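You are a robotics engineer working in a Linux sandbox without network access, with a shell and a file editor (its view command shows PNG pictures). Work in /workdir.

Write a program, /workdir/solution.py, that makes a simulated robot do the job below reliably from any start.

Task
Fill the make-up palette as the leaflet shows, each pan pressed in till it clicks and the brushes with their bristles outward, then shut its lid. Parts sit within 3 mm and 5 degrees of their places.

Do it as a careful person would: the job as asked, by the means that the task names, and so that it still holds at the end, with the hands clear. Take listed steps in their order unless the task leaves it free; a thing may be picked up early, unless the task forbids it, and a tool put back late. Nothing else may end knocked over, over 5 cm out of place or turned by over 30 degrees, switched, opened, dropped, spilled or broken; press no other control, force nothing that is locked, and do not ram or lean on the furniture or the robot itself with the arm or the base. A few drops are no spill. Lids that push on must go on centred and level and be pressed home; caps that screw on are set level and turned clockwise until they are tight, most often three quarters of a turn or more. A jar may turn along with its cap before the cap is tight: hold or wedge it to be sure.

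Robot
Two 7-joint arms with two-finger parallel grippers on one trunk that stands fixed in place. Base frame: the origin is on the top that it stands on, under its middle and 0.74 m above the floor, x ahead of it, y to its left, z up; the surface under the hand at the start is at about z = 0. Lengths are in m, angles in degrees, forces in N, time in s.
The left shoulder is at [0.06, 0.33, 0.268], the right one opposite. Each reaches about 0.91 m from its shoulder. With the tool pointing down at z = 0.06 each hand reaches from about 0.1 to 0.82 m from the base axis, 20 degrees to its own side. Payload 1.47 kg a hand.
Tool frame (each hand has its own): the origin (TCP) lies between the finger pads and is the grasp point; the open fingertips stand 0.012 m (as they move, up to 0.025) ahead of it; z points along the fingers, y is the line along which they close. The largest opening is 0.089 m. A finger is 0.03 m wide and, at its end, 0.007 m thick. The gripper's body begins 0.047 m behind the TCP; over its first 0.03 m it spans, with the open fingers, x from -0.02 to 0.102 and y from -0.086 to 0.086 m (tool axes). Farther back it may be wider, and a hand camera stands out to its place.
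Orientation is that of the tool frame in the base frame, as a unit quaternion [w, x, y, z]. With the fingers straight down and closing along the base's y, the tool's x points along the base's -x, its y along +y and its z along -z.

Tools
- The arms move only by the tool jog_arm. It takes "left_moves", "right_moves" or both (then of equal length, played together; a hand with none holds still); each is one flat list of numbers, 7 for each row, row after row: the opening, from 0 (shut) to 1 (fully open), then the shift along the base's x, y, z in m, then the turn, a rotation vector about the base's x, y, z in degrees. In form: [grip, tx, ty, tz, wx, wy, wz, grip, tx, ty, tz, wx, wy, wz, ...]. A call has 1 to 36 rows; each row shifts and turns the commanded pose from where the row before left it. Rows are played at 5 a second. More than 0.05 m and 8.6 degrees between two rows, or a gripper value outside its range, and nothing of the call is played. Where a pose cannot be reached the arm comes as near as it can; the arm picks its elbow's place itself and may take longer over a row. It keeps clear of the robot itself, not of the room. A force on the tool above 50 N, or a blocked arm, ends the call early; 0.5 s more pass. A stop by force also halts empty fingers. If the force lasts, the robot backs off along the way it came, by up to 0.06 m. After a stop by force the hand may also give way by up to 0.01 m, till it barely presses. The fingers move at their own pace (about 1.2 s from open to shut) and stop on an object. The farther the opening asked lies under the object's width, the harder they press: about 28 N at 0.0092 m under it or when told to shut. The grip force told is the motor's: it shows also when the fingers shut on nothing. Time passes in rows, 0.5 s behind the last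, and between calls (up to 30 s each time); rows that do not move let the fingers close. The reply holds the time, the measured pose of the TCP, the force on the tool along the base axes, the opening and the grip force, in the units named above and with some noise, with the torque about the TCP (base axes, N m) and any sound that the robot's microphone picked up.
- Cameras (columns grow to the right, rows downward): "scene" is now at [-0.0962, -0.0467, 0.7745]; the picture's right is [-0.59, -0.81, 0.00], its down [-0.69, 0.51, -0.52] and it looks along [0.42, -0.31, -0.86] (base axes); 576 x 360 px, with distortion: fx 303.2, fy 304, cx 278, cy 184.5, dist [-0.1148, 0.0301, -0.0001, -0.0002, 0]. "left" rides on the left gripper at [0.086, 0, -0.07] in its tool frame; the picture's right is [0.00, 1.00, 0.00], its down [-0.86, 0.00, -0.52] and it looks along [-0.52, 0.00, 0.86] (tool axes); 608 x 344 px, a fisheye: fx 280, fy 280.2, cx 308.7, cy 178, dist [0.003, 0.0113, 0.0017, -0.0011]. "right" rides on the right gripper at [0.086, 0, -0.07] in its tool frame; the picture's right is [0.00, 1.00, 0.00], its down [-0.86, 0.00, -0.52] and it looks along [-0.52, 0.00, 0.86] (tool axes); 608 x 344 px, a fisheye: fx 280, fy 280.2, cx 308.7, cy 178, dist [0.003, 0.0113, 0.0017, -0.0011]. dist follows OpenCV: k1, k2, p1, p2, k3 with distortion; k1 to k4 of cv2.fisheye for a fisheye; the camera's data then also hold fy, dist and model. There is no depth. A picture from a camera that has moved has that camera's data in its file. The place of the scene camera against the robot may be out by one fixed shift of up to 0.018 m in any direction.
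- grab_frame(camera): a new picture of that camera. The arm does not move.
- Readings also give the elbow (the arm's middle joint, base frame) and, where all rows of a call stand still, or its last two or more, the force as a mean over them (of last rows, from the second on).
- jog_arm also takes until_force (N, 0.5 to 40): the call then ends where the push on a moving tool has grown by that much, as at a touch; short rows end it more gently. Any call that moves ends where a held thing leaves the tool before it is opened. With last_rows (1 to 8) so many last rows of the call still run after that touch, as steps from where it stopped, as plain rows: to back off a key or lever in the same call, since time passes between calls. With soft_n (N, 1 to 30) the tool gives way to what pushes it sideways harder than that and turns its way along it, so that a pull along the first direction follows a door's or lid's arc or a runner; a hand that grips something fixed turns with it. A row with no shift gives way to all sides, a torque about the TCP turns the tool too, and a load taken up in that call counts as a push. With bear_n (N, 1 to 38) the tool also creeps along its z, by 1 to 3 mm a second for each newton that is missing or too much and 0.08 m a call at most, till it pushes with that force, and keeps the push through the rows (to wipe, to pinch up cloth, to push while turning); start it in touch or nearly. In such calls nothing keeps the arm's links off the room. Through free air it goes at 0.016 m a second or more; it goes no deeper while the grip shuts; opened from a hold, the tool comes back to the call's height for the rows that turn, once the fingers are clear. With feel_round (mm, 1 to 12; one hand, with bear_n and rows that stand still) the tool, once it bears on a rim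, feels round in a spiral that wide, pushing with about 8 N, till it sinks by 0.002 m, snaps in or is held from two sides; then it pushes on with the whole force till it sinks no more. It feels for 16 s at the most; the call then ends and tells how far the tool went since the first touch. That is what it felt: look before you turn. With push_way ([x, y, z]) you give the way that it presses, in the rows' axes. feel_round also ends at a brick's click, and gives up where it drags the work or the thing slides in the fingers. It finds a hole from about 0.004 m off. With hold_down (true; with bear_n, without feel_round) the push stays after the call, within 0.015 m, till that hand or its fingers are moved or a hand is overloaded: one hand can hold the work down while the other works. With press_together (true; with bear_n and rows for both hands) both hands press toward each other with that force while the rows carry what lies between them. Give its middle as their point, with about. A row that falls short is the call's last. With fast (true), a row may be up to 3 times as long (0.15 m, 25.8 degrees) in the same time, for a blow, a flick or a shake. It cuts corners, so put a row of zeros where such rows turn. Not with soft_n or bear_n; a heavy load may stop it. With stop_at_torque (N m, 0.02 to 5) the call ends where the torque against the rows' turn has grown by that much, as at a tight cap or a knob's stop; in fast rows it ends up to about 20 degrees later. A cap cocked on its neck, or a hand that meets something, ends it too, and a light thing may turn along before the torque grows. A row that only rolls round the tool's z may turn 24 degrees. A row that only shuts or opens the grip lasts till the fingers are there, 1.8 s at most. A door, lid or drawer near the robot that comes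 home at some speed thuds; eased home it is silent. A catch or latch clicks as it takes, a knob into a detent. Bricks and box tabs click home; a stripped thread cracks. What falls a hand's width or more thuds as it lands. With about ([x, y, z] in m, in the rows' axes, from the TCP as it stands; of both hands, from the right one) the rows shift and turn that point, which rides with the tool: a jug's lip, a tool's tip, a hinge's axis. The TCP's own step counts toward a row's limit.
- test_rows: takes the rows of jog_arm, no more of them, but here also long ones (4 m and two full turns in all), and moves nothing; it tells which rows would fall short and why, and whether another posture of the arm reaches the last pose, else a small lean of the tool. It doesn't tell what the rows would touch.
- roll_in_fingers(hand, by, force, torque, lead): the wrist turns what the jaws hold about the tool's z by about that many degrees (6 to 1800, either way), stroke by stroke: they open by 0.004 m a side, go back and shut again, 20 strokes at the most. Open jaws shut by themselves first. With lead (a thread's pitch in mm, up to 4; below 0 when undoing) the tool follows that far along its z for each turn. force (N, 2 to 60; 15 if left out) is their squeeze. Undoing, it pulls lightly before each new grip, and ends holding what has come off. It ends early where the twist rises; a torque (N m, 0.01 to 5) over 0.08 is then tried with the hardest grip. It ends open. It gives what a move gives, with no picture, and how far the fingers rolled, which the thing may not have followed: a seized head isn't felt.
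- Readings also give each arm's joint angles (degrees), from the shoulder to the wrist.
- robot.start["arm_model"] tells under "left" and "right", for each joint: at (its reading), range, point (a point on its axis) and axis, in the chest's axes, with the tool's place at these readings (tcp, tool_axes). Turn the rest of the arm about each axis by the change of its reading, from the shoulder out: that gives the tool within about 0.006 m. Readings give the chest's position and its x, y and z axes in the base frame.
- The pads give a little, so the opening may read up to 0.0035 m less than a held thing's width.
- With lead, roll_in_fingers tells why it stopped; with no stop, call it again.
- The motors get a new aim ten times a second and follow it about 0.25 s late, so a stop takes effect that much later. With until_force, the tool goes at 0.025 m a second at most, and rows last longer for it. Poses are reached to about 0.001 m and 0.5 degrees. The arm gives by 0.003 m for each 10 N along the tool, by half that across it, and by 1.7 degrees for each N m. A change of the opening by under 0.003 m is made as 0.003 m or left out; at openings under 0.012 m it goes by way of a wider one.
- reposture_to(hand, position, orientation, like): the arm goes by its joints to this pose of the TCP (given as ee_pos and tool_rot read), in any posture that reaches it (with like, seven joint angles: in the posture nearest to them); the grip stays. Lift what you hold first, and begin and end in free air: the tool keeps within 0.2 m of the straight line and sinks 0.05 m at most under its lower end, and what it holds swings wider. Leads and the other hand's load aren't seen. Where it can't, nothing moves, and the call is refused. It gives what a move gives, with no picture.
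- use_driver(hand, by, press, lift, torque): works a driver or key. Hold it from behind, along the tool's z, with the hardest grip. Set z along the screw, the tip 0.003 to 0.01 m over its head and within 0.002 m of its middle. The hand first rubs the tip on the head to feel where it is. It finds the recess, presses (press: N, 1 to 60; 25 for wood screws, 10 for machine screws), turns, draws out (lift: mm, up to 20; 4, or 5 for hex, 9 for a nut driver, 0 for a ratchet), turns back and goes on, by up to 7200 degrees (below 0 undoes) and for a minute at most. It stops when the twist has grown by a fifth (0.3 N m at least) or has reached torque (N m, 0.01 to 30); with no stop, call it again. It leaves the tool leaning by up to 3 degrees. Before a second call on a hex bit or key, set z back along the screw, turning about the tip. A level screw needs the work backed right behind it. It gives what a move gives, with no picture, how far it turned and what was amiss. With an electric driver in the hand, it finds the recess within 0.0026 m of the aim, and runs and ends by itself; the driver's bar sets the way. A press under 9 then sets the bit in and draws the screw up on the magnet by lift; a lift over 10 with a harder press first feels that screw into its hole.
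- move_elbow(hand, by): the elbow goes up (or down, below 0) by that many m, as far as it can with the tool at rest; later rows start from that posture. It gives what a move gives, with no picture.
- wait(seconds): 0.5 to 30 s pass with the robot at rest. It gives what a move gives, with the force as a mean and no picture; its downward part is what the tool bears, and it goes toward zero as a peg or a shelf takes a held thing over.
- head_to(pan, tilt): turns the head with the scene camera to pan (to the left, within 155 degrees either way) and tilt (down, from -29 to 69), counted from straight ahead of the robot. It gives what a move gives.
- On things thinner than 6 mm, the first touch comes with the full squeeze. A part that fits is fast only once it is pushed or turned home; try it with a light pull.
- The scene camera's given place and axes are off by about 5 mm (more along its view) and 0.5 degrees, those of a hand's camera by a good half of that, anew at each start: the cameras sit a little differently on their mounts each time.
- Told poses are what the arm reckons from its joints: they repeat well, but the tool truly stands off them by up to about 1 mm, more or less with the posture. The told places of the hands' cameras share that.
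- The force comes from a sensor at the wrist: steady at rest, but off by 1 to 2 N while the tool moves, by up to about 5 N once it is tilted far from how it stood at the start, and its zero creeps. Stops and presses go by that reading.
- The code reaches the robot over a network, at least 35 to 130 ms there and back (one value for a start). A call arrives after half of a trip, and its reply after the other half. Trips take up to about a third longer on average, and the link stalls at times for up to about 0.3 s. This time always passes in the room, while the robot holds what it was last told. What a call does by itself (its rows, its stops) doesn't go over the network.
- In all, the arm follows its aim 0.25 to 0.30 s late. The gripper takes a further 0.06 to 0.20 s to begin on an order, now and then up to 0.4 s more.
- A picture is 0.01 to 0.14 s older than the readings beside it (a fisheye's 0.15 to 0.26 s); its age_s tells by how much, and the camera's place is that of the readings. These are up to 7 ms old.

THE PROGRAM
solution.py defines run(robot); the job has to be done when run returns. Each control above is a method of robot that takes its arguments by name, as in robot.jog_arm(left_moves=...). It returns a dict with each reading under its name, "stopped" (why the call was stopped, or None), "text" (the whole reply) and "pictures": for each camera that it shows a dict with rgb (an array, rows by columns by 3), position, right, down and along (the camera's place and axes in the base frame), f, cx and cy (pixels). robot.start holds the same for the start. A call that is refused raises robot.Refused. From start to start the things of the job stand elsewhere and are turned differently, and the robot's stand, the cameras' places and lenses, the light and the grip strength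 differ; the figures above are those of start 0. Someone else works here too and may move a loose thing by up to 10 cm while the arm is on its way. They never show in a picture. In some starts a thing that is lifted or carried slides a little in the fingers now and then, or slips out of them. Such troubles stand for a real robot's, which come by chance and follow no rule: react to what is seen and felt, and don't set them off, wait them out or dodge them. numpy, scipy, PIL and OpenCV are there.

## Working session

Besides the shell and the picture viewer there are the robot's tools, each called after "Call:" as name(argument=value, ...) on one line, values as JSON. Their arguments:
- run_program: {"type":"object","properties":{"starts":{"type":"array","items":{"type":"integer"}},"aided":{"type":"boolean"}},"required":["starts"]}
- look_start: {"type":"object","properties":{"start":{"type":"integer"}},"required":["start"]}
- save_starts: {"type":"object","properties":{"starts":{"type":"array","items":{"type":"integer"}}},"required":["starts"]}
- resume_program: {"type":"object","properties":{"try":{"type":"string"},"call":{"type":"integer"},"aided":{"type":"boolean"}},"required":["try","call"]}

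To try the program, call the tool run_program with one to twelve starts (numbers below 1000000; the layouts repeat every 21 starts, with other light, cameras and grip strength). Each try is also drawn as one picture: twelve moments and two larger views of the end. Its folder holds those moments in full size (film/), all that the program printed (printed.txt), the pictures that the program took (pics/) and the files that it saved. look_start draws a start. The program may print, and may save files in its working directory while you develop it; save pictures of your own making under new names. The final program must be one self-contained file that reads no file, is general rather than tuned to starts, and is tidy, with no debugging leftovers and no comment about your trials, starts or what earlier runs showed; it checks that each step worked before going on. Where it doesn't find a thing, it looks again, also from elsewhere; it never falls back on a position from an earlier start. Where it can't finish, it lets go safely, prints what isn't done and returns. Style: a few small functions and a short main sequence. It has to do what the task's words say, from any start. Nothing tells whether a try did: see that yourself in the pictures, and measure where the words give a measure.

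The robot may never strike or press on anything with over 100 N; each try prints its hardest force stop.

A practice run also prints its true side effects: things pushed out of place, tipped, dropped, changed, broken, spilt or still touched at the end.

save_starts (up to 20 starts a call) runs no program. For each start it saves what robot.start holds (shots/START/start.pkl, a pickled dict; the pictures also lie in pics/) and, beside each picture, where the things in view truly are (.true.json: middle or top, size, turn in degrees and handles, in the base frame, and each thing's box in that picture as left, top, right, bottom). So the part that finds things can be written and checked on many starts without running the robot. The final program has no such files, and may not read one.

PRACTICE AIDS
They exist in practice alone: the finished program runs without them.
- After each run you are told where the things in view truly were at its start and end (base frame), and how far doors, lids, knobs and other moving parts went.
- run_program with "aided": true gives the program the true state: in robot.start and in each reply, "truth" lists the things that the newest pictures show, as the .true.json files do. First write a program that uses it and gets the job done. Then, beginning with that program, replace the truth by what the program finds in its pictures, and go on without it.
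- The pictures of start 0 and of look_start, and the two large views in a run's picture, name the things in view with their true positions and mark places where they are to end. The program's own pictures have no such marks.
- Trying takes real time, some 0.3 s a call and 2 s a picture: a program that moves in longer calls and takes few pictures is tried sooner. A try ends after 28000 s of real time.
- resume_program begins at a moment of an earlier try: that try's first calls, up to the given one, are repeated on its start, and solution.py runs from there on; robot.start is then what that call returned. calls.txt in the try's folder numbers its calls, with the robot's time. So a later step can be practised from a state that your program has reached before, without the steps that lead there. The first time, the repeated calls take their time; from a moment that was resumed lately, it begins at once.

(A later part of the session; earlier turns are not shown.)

```bash
cd /workdir; cat src/f_parts.py; cat dev.py rw.py
```

```text
# ---------------------------------------------------------------- finding the parts

FAINT = .04
GREY = np.array([0, -.33, -.01])
TONES = {'champagne': (.34, -.15, -.02), 'gilt': (-.07, .49, -.18), 'copper': (-.24, .49, .27),
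         'cocoa': (-.69, -.02, .19), 'plum': (-.5, -.65, .65), 'petal': (.12, -.23, .44),
         'frost': (.47, -.34, -.02), 'slate': (-.3, -.37, -.01), 'moss': (-.33, .13, -.58),
         'lagoon': (-.32, -.77, -.91), 'navy': (-.62, -.94, .08), 'poppy': (-.54, .09, .94),
         'pink brush': (.13, -.22, .27), 'white brush': (.4, -.27, -.01)}
# The face of one colour on top of each shape: its size, its middle along the part, and how much of its box it fills.
FACES = {'square': ((.0285, .0285), 0, 1), 'round': ((.0405, .0405), 0, .785),
         'brush': ((.0675, .0097), -.0163, 1), 'upended': ((.03, .0115), 0, 1)}
SYMMETRY = {'square': np.pi / 2, 'round': 1e-9, 'brush': 2 * np.pi, 'upended': np.pi}
UNLIKE = 20
CIRCLE = rot_z(np.linspace(0, 2 * np.pi, 36)) @ X


def colour_misfit(name, tone):
    """How ill a tone suits a part, allowing for the clear lid, which greys what lies behind it."""
    colour, clear = np.array(TONES[name]) - GREY, np.linspace(.35, 1.1, 16)[:, None]
    doubt = np.array([.1, .04, .025]) + .1 * abs(colour)
    return ((((tone - GREY - clear * colour) / doubt) ** 2).sum(1) + (3 * (1 - clear[:, 0])) ** 2).min()


def tin_misfit(tone):
    """How ill a tone suits bare tin, which is grey and as light as what it mirrors."""
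    return 2.2 + (min(tone[0] + .25, 0) / .1) ** 2 + (((tone - GREY)[1:] / (.07, .045)) ** 2).sum()


def patches(view, corner, step, size, shapes):
    """Patches of even colour, at the corner's height, like a face of these shapes: shape, misfit, middle and turn."""
    tone, found = view.sample(view.tone, grid(corner, step, (*size, 1))[:, :, 0]), []
    finder = cv2.MSER_create(5, int(2.5e-4 / step ** 2), int(1.7e-3 / step ** 2), .6, 0)
    slope = np.linalg.norm(np.gradient(tone, step, axis=(0, 1)), axis=(0, 3))
    for image in (*np.moveaxis(128 + tone * (100, 130, 130), 2, 0), slope):
        for region in finder.detectRegions(np.uint8(np.clip(image, 0, 255)))[0]:
            _, sides, angle = cv2.minAreaRect(np.ascontiguousarray(region[:, ::-1]))
            extent = (np.sort(sides)[::-1] + .5) * step
            for shape in shapes:
                face, _, fill = FACES[shape]
                misfit = (((extent - face) / (.002 + .04 * np.array(face))) ** 2).sum()
                misfit += ((len(region) * step ** 2 / extent.prod() - fill) / .1) ** 2
                if misfit < 12:
                    yaw = np.radians(angle + 90 * (sides[1] > sides[0]))
                    found.append((shape, misfit, corner + step * np.r_[region.mean(0)[::-1], 0], yaw))
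    return sorted(found, key=lambda patch: patch[1])


def face_tone(view, shape, middle, yaw):
    """A face's tone, its lightness taken against the wood round it, and the share of wood there."""
    face = np.r_[FACES[shape][0], 0]
    inside, ring = (middle + (CIRCLE * size) @ rot_z(yaw).T for size in (face / 4, face * .7 + (.012, .012, 0)))
    wood = view.sample(view.wood, ring) > 0
    shade = np.median(view.sample(view.tone, ring)[wood, 0]) if wood.mean() > .2 else 0
    return np.median(view.sample(view.tone, inside), 0) - shade * X, wood.mean()


def face_outline(shape):
    """Points round a part's top face, in its frame, and the outward direction at each."""
    face, offset, _ = FACES[shape]
    if shape == 'round':
        outward = rot_z(np.linspace(0, 2 * np.pi, 48, endpoint=False)) @ X
        points = outward * face[0] / 2
    else:
        points, outward = rectangle(np.array(face) / 2, .002)
    return points + (offset, 0, SIZES[shape][2]), outward


def fit_face(view, part):
    """The part moved so that its top face suits the view, and the share of that outline that shows."""
    points, outward = face_outline(part.shape)
    scale = view.picture['f'] / np.linalg.norm(view.position - part.foot)

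    def moved(values):
        return replace(part, foot=part.foot + (*values[:2], 0), yaw=part.yaw + values[2])

    def misfit(values):
        errors = ((view.project(moved(values).at(points)) - pixels) * normals).sum(1) + values[3] * 100
        return np.r_[soften(errors, .5) * (contrast > FAINT), values[2:] / (1, .003)]

    values = np.zeros(4)
    for reach in (.003, .0015):
        guess = moved(values)
        pixels, normals, contrast = seek_edges(view, guess.at(points), outward @ rot_z(guess.yaw).T, reach, .5)
        values = least_squares(misfit, values, x_scale=.01).x
    return moved(values), ((abs(misfit(values)[:-2]) < soften(.6 + .0003 * scale, .5)) & (contrast > FAINT)).mean()


def bristles(view, middle, yaw):
    """How golden the line beyond a brush handle's end is, and how much it stands out from both its sides."""
    lines = middle + grid(np.array([.037, -.011, -.003]), np.array([.002, .011, 0]), (13, 3, 1))[:, :, 0] @ rot_z(yaw).T
    left, line, right = view.sample(view.tone, lines).swapaxes(0, 1)
    signs = np.minimum(abs(line - left).sum(1), abs(line - right).sum(1))
    signs[:6] += 2 * (line[:6, 1] - line[:6, 2])
    return (signs * ~view.hides(lines[:, 1])).mean()


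def facing(view, shape, middle, yaw, trust=0):
    """A face's turn; a brush's is reversed where its other end looks more like the bristles."""
    reverse = shape == 'brush' and bristles(view, middle, yaw + np.pi) > bristles(view, middle, yaw) + trust
    return yaw + np.pi * reverse


def part_under(name, shape, middle, yaw):
    """The part on the table whose face has that middle."""
    return Thing(name, shape, middle * (1, 1, 0) - FACES[shape][1] * rot_z(yaw) @ X, yaw)


def spot_parts(view, world):
    """What a view may show on the bare table: (worth, part) for each patch and each part that it resembles."""
    spots, taken = [], []
    for shape, _, middle, yaw in patches(view, np.array([-.1, world.wall, .011]), .00125, (580, 920), list(FACES)[:3]):
        if any(np.linalg.norm(middle - other) < .015 for other in taken):
            continue
        tone, wood = face_tone(view, shape, middle, yaw)
        misfits = {name: colour_misfit(name, tone) for name in LEAFLET if LEAFLET[name][0] == shape}
        if wood < .45 or min(misfits.values()) > UNLIKE or not view.covers(view.project(middle), 20):
            continue
        part, share = fit_face(view, part_under('', shape, middle, facing(view, shape, middle, yaw)))
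        if share > .55 and box_distance(part.foot, world.palette.box()) > 0:
            taken.append(middle)
            nearness = min(view.position[2] / np.linalg.norm(view.position - part.foot) ** 2, 4)
            spots += [(nearness * share ** 2 * np.exp(-misfit / 6), replace(part, name=name))
                      for name, misfit in misfits.items() if misfit < UNLIKE]
    return spots


def name_parts(spots):
    """Each part that the spots show, where the views agree best."""
    found = {}
    votes = [(sum(w for w, other in spots if other.name == part.name and np.linalg.norm(other.foot - part.foot) < .02)
              + worth, part) for worth, part in spots]
    for vote, part in sorted(votes, key=lambda pair: -pair[0]):
        free = all(np.linalg.norm(part.foot - other.foot) > .018 for other in found.values())
        if vote > .5 and part.name not in found and free:
            found[part.name] = part
    return found


def spot_near(view, expected):
    """A part as a close view shows it about where it is expected, or None."""
    name, shape, top = expected.name, expected.shape, face_middle(expected)
    guesses = [(middle, expected.yaw + wrap(yaw - expected.yaw, min(SYMMETRY[shape], np.pi)))
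               for _, _, middle, yaw in patches(view, top - (.08, .08, 0), .001, (160, 160), [shape])
               if np.linalg.norm(middle - top) < .025][:3]
    fits = [fit_face(view, part_under(name, shape, middle, facing(view, shape, middle, yaw, .15)))
            for middle, yaw in (*guesses, (top, expected.yaw))]
    part, share = max(fits, key=lambda fit: fit[1])
    if share < .55 or colour_misfit(name, face_tone(view, shape, face_middle(part), part.yaw)[0]) > UNLIKE:
        return None
    return replace(part, yaw=expected.yaw + wrap(part.yaw - expected.yaw, SYMMETRY[shape]))


def face_middle(part):
    return part.at((FACES[part.shape][1], 0, part.size[2]))


@dataclass
class Sightline:
    """From a camera to a patch: its shape and turn, how ill it suits a part's face and its tin, the wood round it."""
    origin: np.ndarray
    way: np.ndarray
    shape: str
    yaw: float
    misfits: np.ndarray
    wood: float

    def off(self, point):
        return np.linalg.norm(np.cross(self.way, point - self.origin))

    def landing(self):
        """The patch's middle if it is the top of a part on the table."""
        return self.origin + self.way * (SIZES[self.shape][2] - self.origin[2]) / self.way[2]


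def sightlines(view, name, near):
    """The lines to the patches near a point that look like a part, whichever side of it is up."""
    own, lines = LEAFLET[name][0], []
    for shape, misfit, middle, yaw in patches(view, np.r_[near[:2] - .2, .02], .001, (400, 400),
                                              [own, 'upended'][:1 + (own == 'square')]):
        tone, wood = face_tone(view, shape, middle, yaw)
        colour = colour_misfit(name, tone) if shape == own else np.inf, np.inf if own == 'brush' else tin_misfit(tone)
        if min(colour) < UNLIKE and all(line.off(middle) > .005 for line in lines if line.shape == shape):
            lines.append(Sightline(view.position, unit(middle - view.position), shape, facing(view, shape, middle, yaw),
                                   misfit + np.minimum(colour, 2 * UNLIKE), wood))
    return lines


def meeting(lines):
    """The point nearest to some sightlines."""
    across = [np.eye(3) - np.outer(line.way, line.way) for line in lines]
    return np.linalg.solve(sum(across), sum(plane @ line.origin for plane, line in zip(across, lines)))


def crossings(lines):
    """The points where sightlines to like patches meet at a fair angle, each with the lines that agree on it."""
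    for a, b in itertools.combinations(lines, 2):
        if a.shape == b.shape and np.linalg.norm(np.cross(a.way, b.way)) > .25 and a.off(top := meeting([a, b])) < .002:
            agreeing = [line for line in lines if line.shape == a.shape and line.off(top) < .003
                        and (a.shape == 'round' or abs(wrap(line.yaw - a.yaw, SYMMETRY[a.shape])) < .3)]
            if any(line is b for line in agreeing):
                yield meeting(agreeing), agreeing


def locate(world, name, lines):
    """The part where sightlines meet, at whatever height, or else where a good one meets the bare table; or None."""
    found, known = [], [face_middle(part) for part in world.parts.values()]
    lines = [line for line in lines if all(line.off(top) > .004 for top in known)]
    for top, agreeing in (*crossings(lines), *((line.landing(), [line]) for line in lines if line.wood > .6)):
        first, misfits = agreeing[0], sum(line.misfits for line in agreeing)
        yaw = first.yaw + np.mean([wrap(line.yaw - first.yaw, SYMMETRY[first.shape]) for line in agreeing])
        part = part_under(name, first.shape, top, yaw)
        height, on_palette = top[2] - part.size[2], box_distance(part.foot + .005 * Z, world.palette.box()) < 0
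        if (SEAT * on_palette - .004 < height < .035 and world.around(top[None] + .05 * Z)[0] > 0
                and all(np.linalg.norm((top - other) * (1, 1, 2)) > .017 for other in known)):
            stray = on_palette or height > .004 or box_distance(part.foot, world.under_lid()) < 0
            foot = part.foot + max(height, 0) * stray * Z
            part = replace(part, foot=foot, stray=stray, flipped=misfits.argmin() == 1)
            found.append((misfits.min() - UNLIKE * max(len(agreeing), 1.4), part))
    cost, part = min(found, key=lambda pair: pair[0], default=(0, None))
    return part if cost < -UNLIKE else None


# ---- development wrapper: logs only
import pickle, time, traceback, builtins
STATE = {'arms': None, 'n': 0, 'truth': {}}
def DEBUG(*a):
    arms = STATE['arms']
    with open('log.txt', 'a') as f: builtins.print('%6.1f' % (arms.reading['clock'] if arms else 0), *a, file=f)
def print(*a):
    DEBUG('PRINT', *a); STATE.setdefault('prints', []).append(' '.join(map(str, a)))
    P = STATE['prints']
    if len(P) > STATE.get('max', 14) or STATE['arms'].reading['clock'] > 1900 or sum('nowhere' in p or 'no hand gets' in p for p in P) > 1: raise RuntimeError('dev abort')
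def _extra(r):
    return {k: v for k, v in r.items() if not k.startswith(('left_', 'right_', 'chest', 'head', 'text', 'truth', 'pictures', 'clock', 'right joints', 'left joints', 'arm_model')) and v is not None and 'so far' not in k}
def _deg(q): return np.round(np.degrees(q)).astype(int).tolist()
def _things(T):
    out = {}
    for t in T or []:
        n = t['name']
        if 'size' not in t: continue
        yaw = np.radians(t.get('yaw', 0)); foot = np.array([*t['centre'][:2], t['foot_top_z'][0]]); k = n.split()[0]
        if n == 'make-up palette': out['palette'] = Thing('palette', 'palette', foot, yaw)
        elif n.endswith('eye brush'): out[k + ' brush'] = Thing(k + ' brush', 'brush', foot, yaw)
        elif k in LEAFLET and n.endswith(' pan'): out[k] = Thing(k, LEAFLET[k][0], foot, yaw)
    return out
def ERR(thing):
    t = STATE['truth'].get(thing.name)
    if t is None: return 'no truth'
    period = {'square': np.pi / 2, 'round': 1e-6}.get(thing.shape, 2 * np.pi)
    return 'err %s %.1f' % (np.round((thing.foot - t.foot) * 1e3, 1), np.degrees(wrap(thing.yaw - t.yaw, period)))
_init = Arms.__init__
def _new_init(self, robot, world):
    _init(self, _Robot(robot), world); STATE['arms'] = self
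class _Robot:
    def __init__(self, robot): self.r = robot
    def __getattr__(self, name):
        f = getattr(self.r, name)
        if name in ('Refused', 'start'): return f
        def g(**k):
            try:
                r = f(**k)
                if name == 'grab_frame': STATE['frame'] = r
                return r
            except self.r.Refused as e:
                STATE['refusal'] = str(e); DEBUG('REFUSED', name, str(e)[:300]); raise
        return g
Arms.__init__ = _new_init
_look0 = Arms.look
def _look(self, camera):
    v = _look0(self, camera); r = STATE['frame']; STATE['n'] += 1
    STATE['truth'] = _things(r.get('truth')); STATE.setdefault('all', {}).update(STATE['truth'])
    who = traceback.extract_stack(limit=2)[0].name
    w = self.world
    pickle.dump((v.picture, {k: x for k, x in self.reading.items() if k not in ('pictures', 'truth', 'arm_model')}, r.get('truth'),
                 dict(mount=self.mount[camera], wall=w.wall, lid=w.lid, fitted=list(w.fitted), palette=w.palette and (w.palette.foot, w.palette.yaw),
                      screens=v.screens, parts={n: (t.foot, t.yaw) for n, t in w.parts.items()})), open('p%03d_%s_%s.pkl' % (STATE['n'], who, camera), 'wb'))
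    DEBUG('look', STATE['n'], who, camera)
    return v
Arms.look = _look
_hop = Arms.hop
def _new_hop(self, hand, q):
    t0 = self.reading['clock']; res = 'exc'; pose = tool_pose(hand, q)
    try:
        res = _hop(self, hand, q); return res
    except Failed as e:
        res = str(e); raise
    finally:
        q1 = self.world.posture[hand]
        if abs(q1 - q).max() > .2: DEBUG('  strayed to', _deg(q1), STATE.pop('refusal', ''))
        DEBUG('  hop', hand, _deg(q), np.round(pose[0], 3), 'dev', int(abs(np.degrees(q1 - q)).max()), 'T %.1f' % (self.reading['clock'] - t0), res, 'w', self.width(hand), _extra(self.reading) or '')
Arms.hop = _new_hop
_jog = Arms.jog
def _new_jog(self, hand, poses=(), opening=None, *a, **k):
    r = _jog(self, hand, poses, opening, *a, **k)
    DEBUG('  jog', hand, len(poses), opening and round(opening, 4), k, 'p', r[hand + '_ee_pos'], 'off', np.round((self.pose(hand)[0] - poses[-1][0]) * 1e3, 1) if len(poses) else '', 'F', r[hand + '_force'], 'w', r[hand + '_width'], _extra(r) or '')
    return r
Arms.jog = _new_jog
def _traced(name, after=None):
    f = globals().get(name)
    if f is None: return
    def g(*a, **k):
        r = f(*a, **k)
        if after: after(r, *a, **k)
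        return r
    globals()[name] = g
def _after_survey(r, arms):
    w = arms.world; STATE['truth'] = STATE.get('all', {})
    DEBUG('survey wall', round(w.wall, 3), 'palette', ERR(w.palette), 'parts', len(w.parts), {n: ERR(p) for n, p in w.parts.items()}, 'mount', {h: np.round(m, 4).tolist() for h, m in arms.mount.items()})
    pickle.dump((w.heights, w.wall), open('heights.pkl', 'wb'))
_traced('survey', _after_survey)
_traced('sight', lambda r, *a, **k: DEBUG('sight', r.name, np.round(r.foot, 4), ERR(r)))
_traced('fit_palette', lambda r, *a, **k: DEBUG('palette', np.round(r[0].foot, 4), round(np.degrees(r[0].yaw), 2), ERR(r[0]), 'all %.2f' % r[2], 'share %.2f' % r[1]))
_traced('locate', lambda r, *a, **k: r and DEBUG('stray', np.round(r.foot, 4), ERR(r), [t for t in STATE['frame'].get('truth') or [] if t['name'].startswith(r.name.split()[0] + ' ')][:1]))
_traced('find_lid', lambda r, *a, **k: DEBUG('lid is', round(np.degrees(r)), [t.get('now') for t in STATE['frame'].get('truth') or [] if t['name'].endswith('lid')]))
_touch = Arms.touch
def _new_touch(self, hand, pose, force):
    s0 = self.sounds; h = _touch(self, hand, pose, force); who = traceback.extract_stack(limit=2)[0].name
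    if who == 'lower_in': DEBUG('touch', round(h * 1e3, 1))
    elif who in ('click_in', 'ease_in'): DEBUG('press', round(h * 1e3, 1), self.sounds - s0)
    else: DEBUG('feel', who, round(h * 1e3, 1))
    return h
Arms.touch = _new_touch
def _before(name, what):
    f = globals()[name]
    def g(*a, **k):
        what(*a, **k); return f(*a, **k)
    globals()[name] = g
_before('insert', lambda arms, plan: DEBUG('plan', plan.take.part.name, plan.take.hand, round(np.degrees(plan.take.lean)), round(np.degrees(plan.put.turn)), round(plan.cost, 1)))
_before('make_way', lambda arms, part: DEBUG('plan', part.name, 'None'))
_before('turn_over', lambda arms, take: DEBUG('plan', take.part.name, 'note turn', take.hand, round(take.cost, 1)))
_before('move_aside', lambda arms, plan: DEBUG('note aside', plan.take.part.name, plan.take.hand, round(np.degrees(plan.take.lean)), round(plan.cost, 1), plan.put.part.foot.round(2)))
_before('drag', lambda arms, plan: DEBUG('note drag', plan[3].name, plan[0], plan[4].round(3)))
_before('turn_lid', lambda arms, end: DEBUG('lid to', round(np.degrees(end))))
_traced('shut_lid', lambda r, arms: DEBUG('shut ok'))
_traced('search', lambda part, arms, name: DEBUG('note found', name, part.shape, 'stray' * int(part.stray), 'flipped' * int(part.flipped), ERR(part)))
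_clear = World.clearance
def _clearance(self, hand, Q, *a, **k):
    if len(Q) > 350: DEBUG('note big', len(Q), traceback.extract_stack(limit=3)[0].name)
    return _clear(self, hand, Q, *a, **k)
World.clearance = _clearance
_run = run
def run(robot):
    t0 = time.time()
    try:
        _run(robot)
    except Exception:
        DEBUG(traceback.format_exc()); builtins.print(traceback.format_exc()[-300:])
    P = STATE.get('prints', ['']); builtins.print(len(P) - 1, 'mishaps;', P[-1][:200])
    import resource
    builtins.print('real', round(time.time() - t0), 'cpu', round(time.process_time()), 'MB', resource.getrusage(0).ru_maxrss // 1024, 'clock', STATE['arms'].reading['clock'], 'pics', STATE['n'])
from vis0 import *
import time
def world_at(run,n):
    f=glob.glob(f'runs/{run}/p{n:03d}_*')[0]; p,r,t,w=pickle.load(open(f,'rb')); W=World()
    H,W.wall=pickle.load(open(f'runs/{run}/heights.pkl','rb')); W.wall=w['wall']; W.far_wall=.72; W.lid=w['lid']; W.fitted=w['fitted']
    W.palette=Thing('palette','palette',*w['palette']); W.parts={n:Thing(n,LEAFLET[n][0],*v) for n,v in w['parts'].items()}
    W.set_heights(H)
    for h in HANDS: W.posture[h]=np.radians(JOINT_SIGN[h]*np.array(r[h+'_joint angles'])+JOINT_ZERO)
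    return W
deg=lambda q:np.degrees(q).round().astype(int).tolist()
```

```bash
cd /workdir; cat src/g_plan.py
```

```text
# ---------------------------------------------------------------- choosing how to take hold

PLACING_LEANS = np.radians([0, 15, -15, 30, 45])
FETCHING_LEANS = np.radians([0, 15, -15, 30, -30, 45, 55, 65])
TIPPING_LEANS = np.radians(np.linspace(60, -30, 13))
# Ways to carry: steps back along the fingers, the lift beyond that, and the bulge away from the arm's base.
CARRIES = ((0, 0, 0), (0, .02, 0), (0, .02, .08), (2, 0, 0), (2, .06, 0), (2, .03, .08), (2, .12, .03), (2, .06, -.08),
           (2, .2, .08))
GRIP_HEIGHT = .0055
PLAY = .008
PINCH_OPENING = .04
HALF_TURNS, QUARTER_TURNS, ANY_TURNS = (np.radians(np.arange(0, 360, step)) for step in (180, 90, 15))
SQUARE_TURNS = {'square': QUARTER_TURNS, 'round': ANY_TURNS[::2], 'brush': HALF_TURNS, 'upended': HALF_TURNS}


@dataclass
class Grip:
    """How a hand gets at a part: the tool's turn against it, its lean, and the posture that it starts from."""
    part: Thing
    hand: str
    turn: float
    lean: float
    cost: float
    posture: np.ndarray


@dataclass
class Plan:
    """The grips where a part lies and where it goes, and the TCP's poses from above the one to above the other."""
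    take: Grip
    put: Grip
    carry: list

    @property
    def cost(self):
        return self.take.cost


def span(part, turn):
    """The part's width between fingers that are turned so against it."""
    return part.size[1] if part.shape == 'round' else abs(part.size[:2] * (np.sin(turn), np.cos(turn))).sum()


def grip_pose(part, turn, lean):
    """The TCP's pose where the pads hold the top of the part, their patch of contact over its middle."""
    R, side, slope = tool_axes(part.yaw + turn, lean), -1 if lean < 0 else 1, np.tan(abs(lean)) + 1e-6
    offset = min((part.size[2] - GRIP_HEIGHT) * (1 / slope - slope) / 3, PAD_HALF)
    corner = part.foot + GRIP_HEIGHT * Z + side * offset * rot_z(part.yaw + turn) @ X
    return corner - R @ (-side * PAD_HALF, 0, fingertip(span(part, turn))), R


def press_pose(part, turn, lean):
    """The TCP's pose where the shut fingertips bear on the middle of the part."""
    R = tool_axes(part.yaw + turn, lean)
    return part.at(part.size[2] * Z) - R @ (-np.sign(lean) * PAD_HALF, 0, fingertip(0)), R


def approach(pose):
    """From where the camera has a look, along the fingers and then straight down to the pose."""
    p, R = pose
    return [(p + .015 * Z - back * R[:, 2], R) for back in (.06, .04, .02, 0)] + [pose]


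def touched(*parts):
    """What the fingers may come close to when they hold a part."""
    return [part.name for part in parts] + ['palette'] * any(part.foot[2] > .004 for part in parts)


def grips(world, part, hand, lean, turns):
    """The ways in which a hand gets at a part, the best first."""
    found = []
    for turn in turns:
        gripper = hand_spheres(span(part, turn) + PLAY)
        way = world.reach(hand, approach(grip_pose(part, turn, lean)), gripper, touched(part))
        if way:
            found.append(Grip(part, hand, turn, lean, way[0] + 1.5 * abs(lean), way[1]))
    return sorted(found, key=lambda grip: grip.cost)


def carries(take, put):
    """Ways that keep a part level from above one grip to above another: round the arm's base, ever higher or wider."""
    down, into = (approach(grip_pose(grip.part, grip.turn, grip.lean))[2::-1] for grip in (take, put))
    base, R0, R1 = BASE[take.hand], down[0][1], into[0][1]
    for back, lift, bulge in CARRIES:
        p0, p1 = down[back][0], into[back][0]
        a, b = complex(*(p0 - base)[:2]), complex(*(p1 - base)[:2])
        expected = np.angle(b / a) - (put.posture[6] - take.posture[6])
        turn = expected + wrap(Rotation.from_matrix(R1 @ R0.T).as_rotvec()[2] - expected)
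        shares = np.linspace(0, 1, int(max((1.3 * abs(b - a) + 2 * abs(bulge)) / .03, abs(turn) / .13)) + 2)
        track = a * (b / a) ** shares
        track += bulge * np.sin(np.pi * shares) * track / abs(track)
        across = [(base + (point.real, point.imag, max(p0[2], p1[2]) + lift), rot_z(share * turn) @ R0)
                  for point, share in zip(track, shares)]
        ups = np.arange(0, lift, .03)
        yield [*down[:back], *((p0 + up * Z, R0) for up in ups), *across,
               *((p1 + up * Z, R1) for up in ups[::-1]), *into[:back][::-1]]


def plan_transfer(world, takes, puts):
    """The plan that joins the best suited of these grips by a clear carry, or None."""
    pairs = [(take.cost + put.cost + .2 * abs(take.posture - put.posture) @ JOINT_WEIGHT, take, put)
             for take in takes for put in puts if take.part.shape != 'brush' or take.turn == put.turn]
    for _, take, put in sorted(pairs, key=lambda pair: pair[0])[:4]:
        down, into = (approach(grip_pose(grip.part, grip.turn, grip.lean)) for grip in (take, put))
        gripper, skip = hand_spheres(span(take.part, take.turn) + PLAY), touched(take.part, put.part)
        load = np.vstack([gripper, take.part.spheres(*down[-1])]) + (0, 0, 0, .003)
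        for carry in carries(take, put):
            if world.hand_fits(carry[1:-1] or carry, load, [take.part.name]) and (
                    way := world.reach(take.hand, down, gripper, skip, [*carry, *into])):
                return Plan(replace(take, cost=way[0] + 1.5 * abs(take.lean), posture=way[1]), put, carry)
    return None


def plan_fitting(world, part):
    """The best plan that takes a part straight to its place, or None."""
    place, plans, turns = place_of(part.name, world.palette), [], SQUARE_TURNS[part.shape]
    for lean, hand in itertools.product(PLACING_LEANS, HANDS[::-1]):
        takes = grips(world, part, hand, lean, turns)
        if takes and (plan := plan_transfer(world, takes, grips(world, place, hand, lean, turns))):
            plans.append(plan)
        if any(plan.cost < 1.8 + 1.5 * abs(lean) for plan in plans):
            break
    return min((plan for plan in plans if plan.cost < 5), key=lambda plan: plan.cost, default=None)


def plan_pressing(world, name):
    """The first good grip with which a hand gets at a part's place, else the best; or None."""
    place, found = place_of(name, world.palette), []
    for lean, hand in itertools.product(PLACING_LEANS, HANDS):
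        found += grips(world, place, hand, lean, SQUARE_TURNS[place.shape])
        if any(grip.cost < 2 for grip in found):
            break
    return min(found, key=lambda grip: grip.cost, default=None)


def plan_fetching(world, part):
    """Grips of any kind that get a part from where it lies, the best first."""
    found, square = [], SQUARE_TURNS[part.shape]
    for turns in (square, np.setdiff1d(ANY_TURNS, square))[:1 + (part.shape != 'brush')]:
        for lean in FETCHING_LEANS:
            found += [grip for hand in HANDS for grip in grips(world, part, hand, lean, turns)[:2]]
            if any(grip.cost < 2.5 for grip in found):
                return sorted(found, key=lambda grip: grip.cost)
    return sorted(found, key=lambda grip: grip.cost)


def tipping(part, turn, length, height):
    """For a quarter turn of a pan that is so long and high before the fingers: grip, arc in the air, and set-down."""
    yaw, axes = part.yaw + turn, [tool_axes(part.yaw + turn, lean) for lean in TIPPING_LEANS]
    corner = part.foot + GRIP_HEIGHT * Z - max(length / 2 - .02, -.007) * rot_z(yaw) @ X
    p = corner - axes[0] @ (-PAD_HALF, 0, fingertip(span(part, turn)))
    middle = (part.foot + height / 2 * Z - p) @ axes[0]
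    arc = [(part.foot + .038 * Z - R @ middle, R) for R in axes]
    return (p, axes[0]), arc, (part.foot + (length / 2 + .003) * Z - axes[-1] @ middle, axes[-1])


def tippings(part, turn):
    """The quarter turns that lay a pan on its other face; one lays an upended pan flat."""
    across, _, thick = SIZES[LEAFLET[part.name][0]]
    return [tipping(part, turn, *size) for size in ((across, thick), (thick, across))[part.shape == 'upended':]]


def plan_turning(world, part, turns=None):
    """The best grip that turns a pan over where it lies, or None."""
    found = []
    for hand, turn in itertools.product(HANDS, turns or SQUARE_TURNS[part.shape] + np.pi / 2):
        quarters, gripper = tippings(part, turn), hand_spheres(span(part, turn) + PLAY)
        onward = [pose for grip, arc, end in quarters for pose in (grip, *arc, end, *arc[::-1])]
        if way := world.reach(hand, approach(quarters[0][0]), gripper, [part.name], onward):
            found.append(Grip(part, hand, turn, TIPPING_LEANS[0], *way))
    return min((grip for grip in found if grip.cost < 6), key=lambda grip: grip.cost, default=None)


def free_spots(world, part, apart):
    """Other places on the table with room for a part, the roomiest near the palette first."""
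    spots = grid(np.array([.14, world.wall + .12, 0]), .02, (20, 45, 1)).reshape(-1, 3)
    room = world.elbow_room(part.name, spots)
    suits = (room > part.size[0] / 2 + .02) & (np.linalg.norm(spots - part.foot, axis=1) > .04)
    worth = np.where(suits, np.minimum(room, .08) - .1 * np.linalg.norm(spots - world.palette.foot, axis=1), -1)
    while worth.max() > -1:
        best = spots[worth.argmax()]
        yield best
        worth[np.linalg.norm(spots - best, axis=1) < apart] = -1


def plan_setting_down(world, take):
    """The plan that takes a part to a free spot from where it goes on to its place, or at least to one; or None."""
    options, part = [], take.part
    for spot in itertools.islice(free_spots(world, part, .07), 12):
        turned = (replace(part, foot=spot, yaw=part.yaw + turn) for turn in ANY_TURNS[::3])
        puts = [put for there in turned for put in grips(world, there, take.hand, take.lean, [take.turn])]
        if plan := plan_transfer(world, [take], puts):
            onward = plan_fitting(world.with_lid(LID_OPEN), plan.put.part)
            options.append((plan.cost + (onward.cost if onward else 10), plan))
            if min(cost for cost, _ in options) < take.cost + 1.5 + .7 * len(options):
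                break
    return min(options, key=lambda option: option[0])[1] if options else None


def plan_to_turning_place(world, takes):
    """The plan that takes a pan to a spot with the room for turning it over, or None."""
    part = takes[0].part
    for spot, yaw in itertools.product(free_spots(world, part, .035), ANY_TURNS[::2]):
        there = replace(part, foot=spot, yaw=yaw)
        turning = plan_turning(world.with_lid(LID_OPEN), there, [np.pi / 2])
        for take in takes if turning and turning.cost < 3.5 else ():
            puts = grips(world, there, take.hand, take.lean, take.turn + SQUARE_TURNS[part.shape])
            if (plan := plan_transfer(world, [take], puts)) and plan.cost < 4.5:
                return plan
    return None


def plan_aside(world, part):
    """The plan that takes a part, a stray also by its very top, to where it is easier to go on with; or None."""
    plans = []
    for higher in (0, .003)[:1 + part.stray]:
        takes = plan_fetching(world, replace(part, foot=part.foot + higher * Z))[:4]
        if takes and part.flipped and (plan := plan_to_turning_place(world, takes)):
            return plan
        for plan in filter(None, (plan_setting_down(world, take) for take in takes)):
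            if plan.cost < 4.5:
                return plan
            plans.append(plan)
    return min((plan for plan in plans if plan.cost < 8), key=lambda plan: plan.cost, default=None)


def plan_dragging(world, thing, shift):
    """The hand, its posture and its pressing pose for sliding a thing by a shift, with the thing and shift; or None."""
    skip = touched(thing) + world.fitted * (thing is world.palette)
    spot = replace(thing, foot=thing.foot + min(.008, thing.size[1] / 4) * unit(shift))
    for lean in FETCHING_LEANS:
        poses = [press_pose(spot, yaw - spot.yaw, lean) for yaw in ANY_TURNS[::2]]
        if way := best_way(world, [(0, [*approach((p, R))[2:], (p + shift, R)], (p, R)) for p, R in poses], 0, skip):
            return *way, thing, shift
    return None


def plan_freeing(world, part):
    """The plan that drags a part a short way, if it can be to more room and toward the palette; or None."""
    shifts = .05 * rot_z(ANY_TURNS[::2]) @ X
    ends = part.foot + shifts
    worth = np.minimum(world.elbow_room(part.name, ends), .04) - .3 * np.linalg.norm(ends - world.palette.foot, axis=1)
    return next(filter(None, (plan_dragging(world, part, shift) for shift in shifts[np.argsort(-worth)[:8]])), None)


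def pinches():
    """The TCP's poses in the lid's frame that hold it: over its free edge, or by a side wall from the inside."""
    for side, flip in itertools.product((-1, 1), rot_z(HALF_TURNS)):
        for R in rot_z(np.radians([0, 30, -30])) @ [[-1, 0, 0], [0, 0, 1], [0, 1, 0]]:
            yield (side * .06, .014 - LID_LENGTH, LID_DEPTH / 2) - fingertip(LID_DEPTH) * R[:, 2], R @ flip
        for R in (rot(slant * X) @ [[0, -1, 0], [1, 0, 0], [0, 0, 1]] for slant in np.radians([-50, -62, -35])):
            yield (side * .121, .025 - LID_LENGTH, .007) - R @ (-PAD_HALF, 0, fingertip(.003)), R @ flip


def pinch_poses(palette, start, end, pinch):
    """Up to the lid, along with it from one angle to the other, and off it."""
    frames = (lid_frame(palette, angle) for angle in np.linspace(start, end, int(abs(end - start) / .1) + 2))
    arc = [(hinge + axes @ pinch[0], axes @ pinch[1]) for hinge, axes in frames]
    before, after = ((p - .035 * R[:, 2], R) for p, R in (arc[0], arc[-1]))
    return [before, *arc, after]


def plan_pinching(world, start, end):
    """The hand, its posture and its pinch for turning the lid from one angle to another; or None."""
    options = [(0, pinch_poses(world.palette, start, end, pinch), pinch) for pinch in pinches()]
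    return best_way(world, options, PINCH_OPENING, ['lid'])


def push_poses(palette, start, along, yaw, lean):
    """The shut fingertips from behind the raised lid along its arc until it nearly lies on the palette."""
    R, tips = tool_axes(palette.yaw + yaw, lean), []
    for angle in np.linspace(start + .3, .15, 16):
        hinge, axes = lid_frame(palette, angle)
        tips.append(hinge + axes @ (along, .025 - LID_LENGTH, LID_DEPTH))
    return [(tip - fingertip(0) * R[:, 2], R) for tip in (tips[0] + .04 * Z, *tips)]


def best_way(world, options, opening, skip):
    """The cheapest of (extra cost, poses, key) for either hand: hand, first posture and key; or None."""
    ways = [(extra + way[0], hand, way[1], key) for extra, poses, key in options for hand in HANDS
            if (way := world.reach(hand, poses, hand_spheres(opening), skip))]
    return min(ways, key=lambda way: way[0])[1:] if ways else None
```

```bash
cd /workdir; cat src/h_job.py
```

```text
# ---------------------------------------------------------------- looking about

def aim(arms, hands, target, distance, yaws, leans):
    """The hand that gets there best and its view of a point from that far; None where no hand does."""
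    for lean in np.radians(leans):
        ways = []
        for hand, yaw in itertools.product(hands, yaws):
            R = tool_axes(yaw, lean)
            p = target - R @ (CAMERA_AT + distance * np.array([-.35, 0, .94]))
            way = arms.world.reach(hand, [(p, R)], hand_spheres(arms.width(hand)) + (0, 0, 0, .02))
            ways += [(*way, hand)] if way and way[0] < 5 and abs(way[1][1]) < STOOP else []
        if ways:
            _, posture, hand = min(ways, key=lambda way: way[0])
            try:
                arms.go(hand, posture)
                return hand, arms.look(hand)
            except Failed as problem:
                print(problem)
    return None


def look_around(arms, hands, target, distance, skew=0):
    """Hands and their views of a point from four sides of the palette, one after the other."""
    for turn, farther in zip(QUARTER_TURNS[[1, 3, 0, 2]], (0, 0, .04, .04)):
        yaws = arms.world.palette.yaw + turn + skew + np.radians([0, 25, -25])
        if seen := aim(arms, hands, target * (1, 1, 0), distance + farther, yaws, (0, 15, 30)):
            yield seen


def lookouts(world):
    """Points of the table to look down on, from the wall leftward."""
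    return [np.array([x, world.wall + y, 0]) for x, y in
            ((.1, .17), (.42, .17), (.27, .42), (.08, .52), (.44, .6), (.1, .8), (.3, .95))]


def look_from_head(arms, directions):
    views = []
    for pan, tilt in directions:
        arms.note(arms.robot.head_to(pan=pan, tilt=tilt))
        views.append(arms.look('scene'))
    arms.world.wall, arms.world.far_wall = .025 - find_wall(views, -Y, 2), find_wall(views, X, 2) - .035
    return views


def clear_the_view(arms):
    """Raise and park both arms, and learn from the head camera where they must not go."""
    world = arms.world
    look_from_head(arms, ((0, 69), (-50, 62)))
    world.set_heights(np.where(np.indices(GRID_SHAPE[:2])[0] * GRID_STEP + GRID_CORNER[0] < .32, .12, .27))
    for hand in HANDS:
        arms.travel(hand, world.posture[hand] + np.radians([0, 0, 0, 18, 0, 18, 0]))
        arms.park(hand)
    views = look_from_head(arms, ((35, 62), (-45, 62), (0, 69)))
    world.set_heights(np.maximum(find_heights(views), .12))
    return views


def survey(arms):
    """Find the wall, the surroundings, the palette and the parts, and calibrate the hands' cameras on the palette."""
    world, overall = arms.world, clear_the_view(arms)
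    seen = [aim(arms, [HANDS[index < 3]], point, .42, ANY_TURNS[::3], (15, 0, 30))
            or aim(arms, HANDS, point, .45, ANY_TURNS[::3], (30, 45)) for index, point in enumerate(lookouts(world))]
    views = [view for _, view in filter(None, seen)]
    world.wall = -find_wall(views, -Y, 2)
    world.palette = spot_palette(views, world.wall)
    if world.palette is None:
        raise Failed('the palette is not in view')
    world.set_heights(np.maximum(find_heights(overall + views), .1))
    fits = []
    for hand in HANDS:
        seen += look_around(arms, [hand], world.palette.foot, .25)
        own = [view for camera, view in filter(None, seen) if camera == hand]
        if own:
            fits.append(fit_palette(own, world.palette, calibrate=True))
            arms.mount[hand] = own[0].mount
    views = [view for _, view in filter(None, seen)]
    palette = max(fits, key=lambda fit: fit[1])[0]
    world.palette = max(palette, replace(palette, yaw=palette.yaw + np.pi), key=lambda p: hinge_signs(views, p))
    world.wall = -find_wall(views, -Y, 3)
    world.parts = name_parts([spot for view in views for spot in spot_parts(view, world)])
    world.set_heights(find_heights(overall + views))


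def track_palette(world, views, unsure=.001, needed=.35):
    """Note where views show the palette near its last place; tells whether they do, and whether they partly do."""
    palette, worst, overall = fit_palette(views, world.palette, world.fitted, unsure)
    near = np.linalg.norm((palette.foot - world.palette.foot)[:2]) < 4 * unsure
    if near and worst > needed:
        world.move_palette(palette)
    return near and worst > needed, near and overall > needed


def refind_palette(arms):
    """Find the palette anew, wherever near its last place it may be, and how its lid stands."""
    world, views = arms.world, []
    for _, view in look_around(arms, HANDS, world.palette.foot, .3):
        views.append(view)
        if len(views) < 2:
            continue
        if not track_palette(world, views, .003, .55)[0] and (rough := spot_palette(views, world.wall)):
            rough.yaw = world.palette.yaw + wrap(rough.yaw - world.palette.yaw, np.pi)
            world.move_palette(fit_palette(views, rough)[0])
        if track_palette(world, views, .002, .55)[0]:
            world.lid = find_lid(views, world.palette, world.lid)
            world.palette_lost, world.palette_fresh = False, True
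            return
    raise Failed('the palette is not to be seen')


def search(arms, name):
    """Look for a part from all sides of where it was last, then from closer by, then at points ever farther off."""
    world, lines, last = arms.world, [], arms.world.last_seen
    farther = [(point, .27, 0) for point in sorted(lookouts(world), key=lambda point: np.linalg.norm(point - last))]
    for point, distance, skew in ((last, .27, 0), (last, .21, np.pi / 4), *farther):
        views = [view for _, view in look_around(arms, HANDS, point, distance, skew)]
        if views and not track_palette(world, views)[0]:
            refind_palette(arms)
        lines += [line for view in views for line in sightlines(view, name, point)]
        if part := locate(world, name, lines):
            world.parts[name] = part
            world.set_heights(world.heights)
            return part
    raise Hopeless(f'{name} is nowhere to be seen')


def sight(arms, hand, expected):
    """A part as the hand's camera sees it, where it should lie before it."""
    part = spot_near(arms.look(hand), expected)
    if part is None:
        arms.world.lose(expected)
        raise Failed(f'{expected.name} is not where it was')
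    arms.world.parts[part.name] = part
    return part


# ---------------------------------------------------------------- handling the parts

def hover(arms, hand, pose, part):
    """Come down to just above a pose at a part, and note the way up."""
    arms.retreat[hand] = approach(pose)[-2::-1]
    arms.glide(hand, arms.retreat[hand][:1], touched(part))


def grasp(arms, take, down, carry):
    """Go down through poses, shut the fingers on a part, lift it and carry it."""
    world, hand, part = arms.world, take.hand, take.part
    opening, skip, onward = arms.opening[hand], [part.name, 'palette'], [down[-2], *carry]
    arms.check_way(hand, down + onward, skip)
    arms.retreat[hand] = down[-2::-1]
    arms.glide(hand, down, skip, until_force=6)
    world.lose(part)
    if arms.pose(hand)[0][2] < down[-1][0][2] + .003:
        arms.jog(hand, opening=0)
    if not part.size[1] - .004 < arms.width(hand) < opening - .003:
        world.shunned.append(take.posture)
        arms.jog(hand, opening=opening)
        raise Failed(f'the fingers did not get hold of {part.name}')
    p, R = arms.pose(hand)
    arms.held, arms.retreat[hand] = Held(take, (part.foot - p) @ R * (1, 0, 1), part.spheres(p, R), carry[::-1]), []
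    arms.glide(hand, onward, skip)


def pick(arms, plan):
    """Take a part and carry it to above where it goes."""
    take, planned = plan.take, plan.take.part
    arms.go(take.hand, take.posture, span(planned, take.turn) + PLAY)
    part = planned if planned.stray or planned.flipped else sight(arms, take.hand, planned)
    if np.linalg.norm(part.foot - planned.foot) > .008 or abs(part.yaw - planned.yaw) > .15:
        raise Failed(f'{part.name} lies otherwise than was planned for')
    grasp(arms, replace(take, part=part), approach(grip_pose(part, take.turn, take.lean)), plan.carry)


def held_pose(arms, there, grip):
    """The TCP's pose that brings the held part there."""
    R = tool_axes(there.yaw + grip.turn, grip.lean)
    return there.foot - R @ arms.held.foot, R


def let_go(arms):
    hand, arms.held = arms.held.take.hand, None
    arms.jog(hand, opening=arms.width(hand) + PLAY)


def set_down(arms, put):
    """Set the held part down below the hand, and see where it lies; one that lay amiss needs a look from all sides."""
    pose = held_pose(arms, put.part, put)
    arms.retreat[put.hand] = approach(pose)[-2::-1]
    arms.jog(put.hand, arms.retreat[put.hand][:1])
    arms.touch(put.hand, pose, 4)
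    let_go(arms)
    arms.world.lose(put.part)
    arms.back_off(put.hand)
    if not (put.part.stray or put.part.flipped):
        sight(arms, put.hand, put.part)


def lower_in(arms, put):
    """Lower the held part into its well; where it lands on the rim, circle it under a light push till it sinks."""
    world, hand, name = arms.world, put.hand, put.part.name
    for radius in (.003, .0045):
        hover(arms, hand, held_pose(arms, place_of(name, world.palette), put), put.part)
        if not any(track_palette(world, [arms.look(hand)])) and not world.palette_fresh:
            break
        p, R = held_pose(arms, place_of(name, world.palette), put)
        landed = height = arms.touch(hand, (p, R), 4)
        if .0022 < landed < .01:
            lows = np.linspace(landed - .002, max(landed - .0045, 0), 13)
            circle = [(p + radius * way + low * Z, R) for way, low in zip(CIRCLE[::3], lows)]
            arms.jog(hand, [*circle, (p + lows[-1] * Z, R)])
            height = arms.pose(hand)[0][2] - p[2]
        if -.003 < height < max(.0022, landed - .002):
            world.palette_fresh = False
            return let_go(arms)
        arms.back_off(hand)
    world.palette_lost = True
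    world.shunned.append(put.posture)
    raise Failed(f'{name} does not meet its well')


def click_in(arms, hand, pose, lean, sounds):
    """Press a pan till it clicks; tells whether it has, or else stands as low as one that has."""
    for force in (24, 34):
        height = arms.touch(hand, pose, force)
        if arms.sounds > sounds or height > .003:
            break
    return arms.sounds > sounds or -.003 < height < .0004 - .001 * abs(lean)


def ease_in(arms, hand, pose, outward):
    """Slide a brush to and fro under the fingertips, so that neither end stays on the rim; tells if it lies low."""
    p, R = pose
    low = p + (arms.touch(hand, pose, 3) - .003) * Z
    arms.jog(hand, [(low + shift * outward, R) for shift in (0, -.003, .002, 0)], step=.002)
    return -.003 < arms.touch(hand, pose, 5) < .0016


def press_home(arms, put, sounds):
    """Shut the fingers over a part in its well and bring it home."""
    world, hand, place = arms.world, put.hand, place_of(put.part.name, arms.world.palette)
    pose = press_pose(place, put.turn, put.lean)
    arms.jog(hand, [(grip_pose(place, put.turn, put.lean)[0] + .018 * Z, pose[1])])
    arms.jog(hand, opening=0)
    if place.shape == 'brush':
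        home = ease_in(arms, hand, pose, rot_z(place.yaw) @ X)
    else:
        home = click_in(arms, hand, pose, put.lean, sounds)
    if home:
        world.fitted.append(place.name)
        world.move_palette(world.palette)
    arms.back_off(hand, opening=.03)
    world.palette_lost = not track_palette(world, [arms.look(hand)])[0]
    if not home:
        raise Failed(f'{place.name} does not go home')


def insert(arms, plan):
    sounds = arms.sounds
    pick(arms, plan)
    lower_in(arms, plan.put)
    arms.world.lose(plan.put.part)
    press_home(arms, plan.put, sounds)


def in_own_well(part, palette):
    offset = part.foot - place_of(part.name, palette).foot
    squarely = part.shape == 'round' or part.shape == 'square' and abs(wrap(part.yaw - palette.yaw, np.pi / 2)) < .1
    return squarely and not part.flipped and np.linalg.norm(offset[:2]) < .004 and offset[2] < .005


def press_stray(arms, name):
    """Press a pan home that has come to lie in its own well."""
    put = plan_pressing(arms.world, name)
    if put:
        arms.go(put.hand, put.posture, span(put.part, put.turn) + PLAY)
        track_palette(arms.world, [arms.look(put.hand)])
        hover(arms, put.hand, grip_pose(place_of(name, arms.world.palette), put.turn, put.lean), put.part)
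        press_home(arms, put, arms.sounds)


def turn_over(arms, take):
    """Turn a pan over where it lies: take it leaning one way, set it down leaning the other, and once more."""
    arms.go(take.hand, take.posture, span(take.part, take.turn) + PLAY)
    for grip, arc, end in tippings(take.part, take.turn):
        grasp(arms, take, [arc[0], grip], arc)
        arms.retreat[take.hand] = arc[::-1]
        arms.touch(take.hand, end, 4)
        let_go(arms)
        arms.back_off(take.hand)
    arms.jog(take.hand, approach(grip)[:1])


def move_aside(arms, plan):
    put = plan.put
    pick(arms, plan)
    arms.check_way(put.hand, approach(held_pose(arms, put.part, put))[-2:], touched(put.part))
    set_down(arms, put)


def drag(arms, plan):
    """Slide a thing over the table under the shut fingertips."""
    hand, posture, (p, R), thing, shift = plan
    arms.go(hand, posture, 0)
    hover(arms, hand, (p, R), thing)
    p = p + arms.touch(hand, (p, R), 3) * Z
    arms.world.lose(replace(thing, foot=thing.foot + shift))
    arms.retreat[hand] = approach((p + shift, R))[3:1:-1]
    arms.jog(hand, [(p - .003 * Z, R), (p + shift - .003 * Z, R)], step=.003)


def shift_palette(arms):
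    """Draw the palette a little away from the arm's base that keeps the hands from a well."""
    world, palette = arms.world, arms.world.palette
    shift = .03 * unit(min((palette.foot - base for base in BASE.values()), key=np.linalg.norm))
    world.palette_shifted = True
    if plan := plan_dragging(world, palette, shift):
        world.palette_lost = True
        drag(arms, plan)
        world.move_palette(replace(palette, foot=palette.foot + shift))


def recover(arms):
    """After a mishap: come clear, put back what is still held, and find the palette if it has moved."""
    arms.world.slack = SLACK
    for hand in HANDS:
        arms.back_off(hand)
    if arms.held:
        arms.retrace(arms.held.take.hand, arms.held.way_back)
        set_down(arms, arms.held.take)
    if arms.world.palette_lost:
        refind_palette(arms)


# ---------------------------------------------------------------- the lid

def turn_lid(arms, end):
    """Pinch the lid and turn it to an angle, in two goes if need be, and see that it stands there."""
    world = arms.world
    if not world.palette_fresh:
        refind_palette(arms)
    start, way = world.lid, plan_pinching(world, world.lid, end)
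    if way is None:
        if abs(end - start) < .5:
            raise Failed('no hand gets at the lid')
        turn_lid(arms, (start + end) / 2)
        return turn_lid(arms, end)
    hand, posture, pinch = way
    arms.go(hand, posture, PINCH_OPENING)
    before, *arc, _ = pinch_poses(world.palette, start, end, pinch)
    arms.retreat[hand], world.palette_lost = [before], True
    if not arms.glide(hand, [before, arc[0]], ['lid'], until_force=4)['stopped']:
        arms.jog(hand, opening=0)
    if .001 < arms.width(hand) < LID_DEPTH + .004:
        arms.jog(hand, arc[1:])
        world.lid = float(np.linspace(start, end, len(arc))[arms.nearest(hand, arc)])
        arms.retreat[hand] = pinch_poses(world.palette, start, world.lid, pinch)[-1:]
    arms.jog(hand, opening=PINCH_OPENING)
    recover(arms)
    if abs(world.lid - end) > min(.15, abs(end - start) / 2):
        world.shunned.append(posture)
        raise Failed('the lid has not followed the fingers')


def shut_lid(arms):
    """Raise the lid upright, push it over and press it till it clicks."""
    world = arms.world
    if world.lid > 1.75:
        turn_lid(arms, np.pi / 2)
    hows = itertools.product((0, -.07, .07), QUARTER_TURNS, np.radians([0, 20, 40]))
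    options = [(5 * abs(how[0]) + 1.5 * how[2], push_poses(world.palette, world.lid, *how), how) for how in hows]
    way = best_way(world, options, 0, ['lid', *world.fitted])
    if way is None:
        raise Failed('no hand gets behind the lid')
    hand, posture, how = way
    arms.go(hand, posture, 0)
    poses, sounds = push_poses(world.palette, world.lid, *how), arms.sounds
    p, R = poses[-1]
    arms.glide(hand, poses, ['lid', *world.fitted])
    arms.retreat[hand] = [(p + .06 * Z, R)]
    arms.jog(hand, [(p - .03 * Z, R)], step=.003, until_force=15)
    arms.back_off(hand, opening=.03)
    world.palette_lost = arms.sounds == sounds
    if world.palette_lost:
        raise Failed('the lid did not click')
    world.lid = 0


# ---------------------------------------------------------------- the job

def make_way(arms, part):
    """Where no hand can go on with a part: shift the palette, set the part aside, raise the lid off it, or drag it."""
    world = arms.world
    put = plan_pressing(world.with_lid(LID_OPEN), part.name)
    if (put is None or put.cost > 3.5) and not world.palette_shifted:
        return shift_palette(arms)
    others = [angle for angle in (*np.radians([86, 72, 60]), LID_OPEN) if abs(angle - world.lid) > .1]
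    means = (plan_aside, move_aside), (plan_freeing, drag)
    for slack, (plan_for, do), angle in itertools.product((SLACK, LAST_SLACK), means, (world.lid, *others)):
        world.slack = slack
        if plan := plan_for(world.with_lid(angle), part):
            return do(arms, plan) if angle == world.lid else turn_lid(arms, angle)
    problem, world.shunned = Failed if world.shunned else Hopeless, []
    raise problem(f'no hand gets at {part.name}')


def fit_step(arms, name):
    """Do the next thing that brings a part nearer to its place."""
    world = arms.world
    if name not in world.parts and in_own_well(search(arms, name), world.palette):
        return press_stray(arms, name)
    part = world.parts[name]
    plan = None if part.stray else (plan_turning if part.flipped else plan_fitting)(world.with_lid(LID_OPEN), part)
    if not plan:
        return make_way(arms, part)
    if world.lid != LID_OPEN:
        return turn_lid(arms, LID_OPEN)
    return (turn_over if part.flipped else insert)(arms, plan)


def persist(arms, step, done, tries):
    """Repeat a step until something is done, and recover from each mishap; tells whether it is done."""
    arms.world.shunned = []
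    for _ in range(tries):
        try:
            recover(arms)
            if done():
                break
            step()
        except (Failed, ValueError, cv2.error) as problem:
            print(problem)
            if isinstance(problem, Hopeless):
                break
    return bool(done())


def withdraw(arms):
    for hand in HANDS:
        arms.park(hand)


def run(robot):
    world = World()
    arms = Arms(robot, world)
    if persist(arms, lambda: survey(arms), lambda: world.parts, 3):
        for name in [*LEAFLET] * 2:
            persist(arms, lambda: fit_step(arms, name), lambda: name in world.fitted, 16)
    missing = [name for name in LEAFLET if name not in world.fitted]
    shut = not missing and persist(arms, lambda: shut_lid(arms), lambda: world.lid == 0, 4)
    world.palette_lost = False
    persist(arms, lambda: withdraw(arms), lambda: all(arms.parked(hand) for hand in HANDS), 3)
    print('The palette is filled and shut.' if shut else f'Not done: {", ".join([*missing, "shutting the lid"])}.')
```

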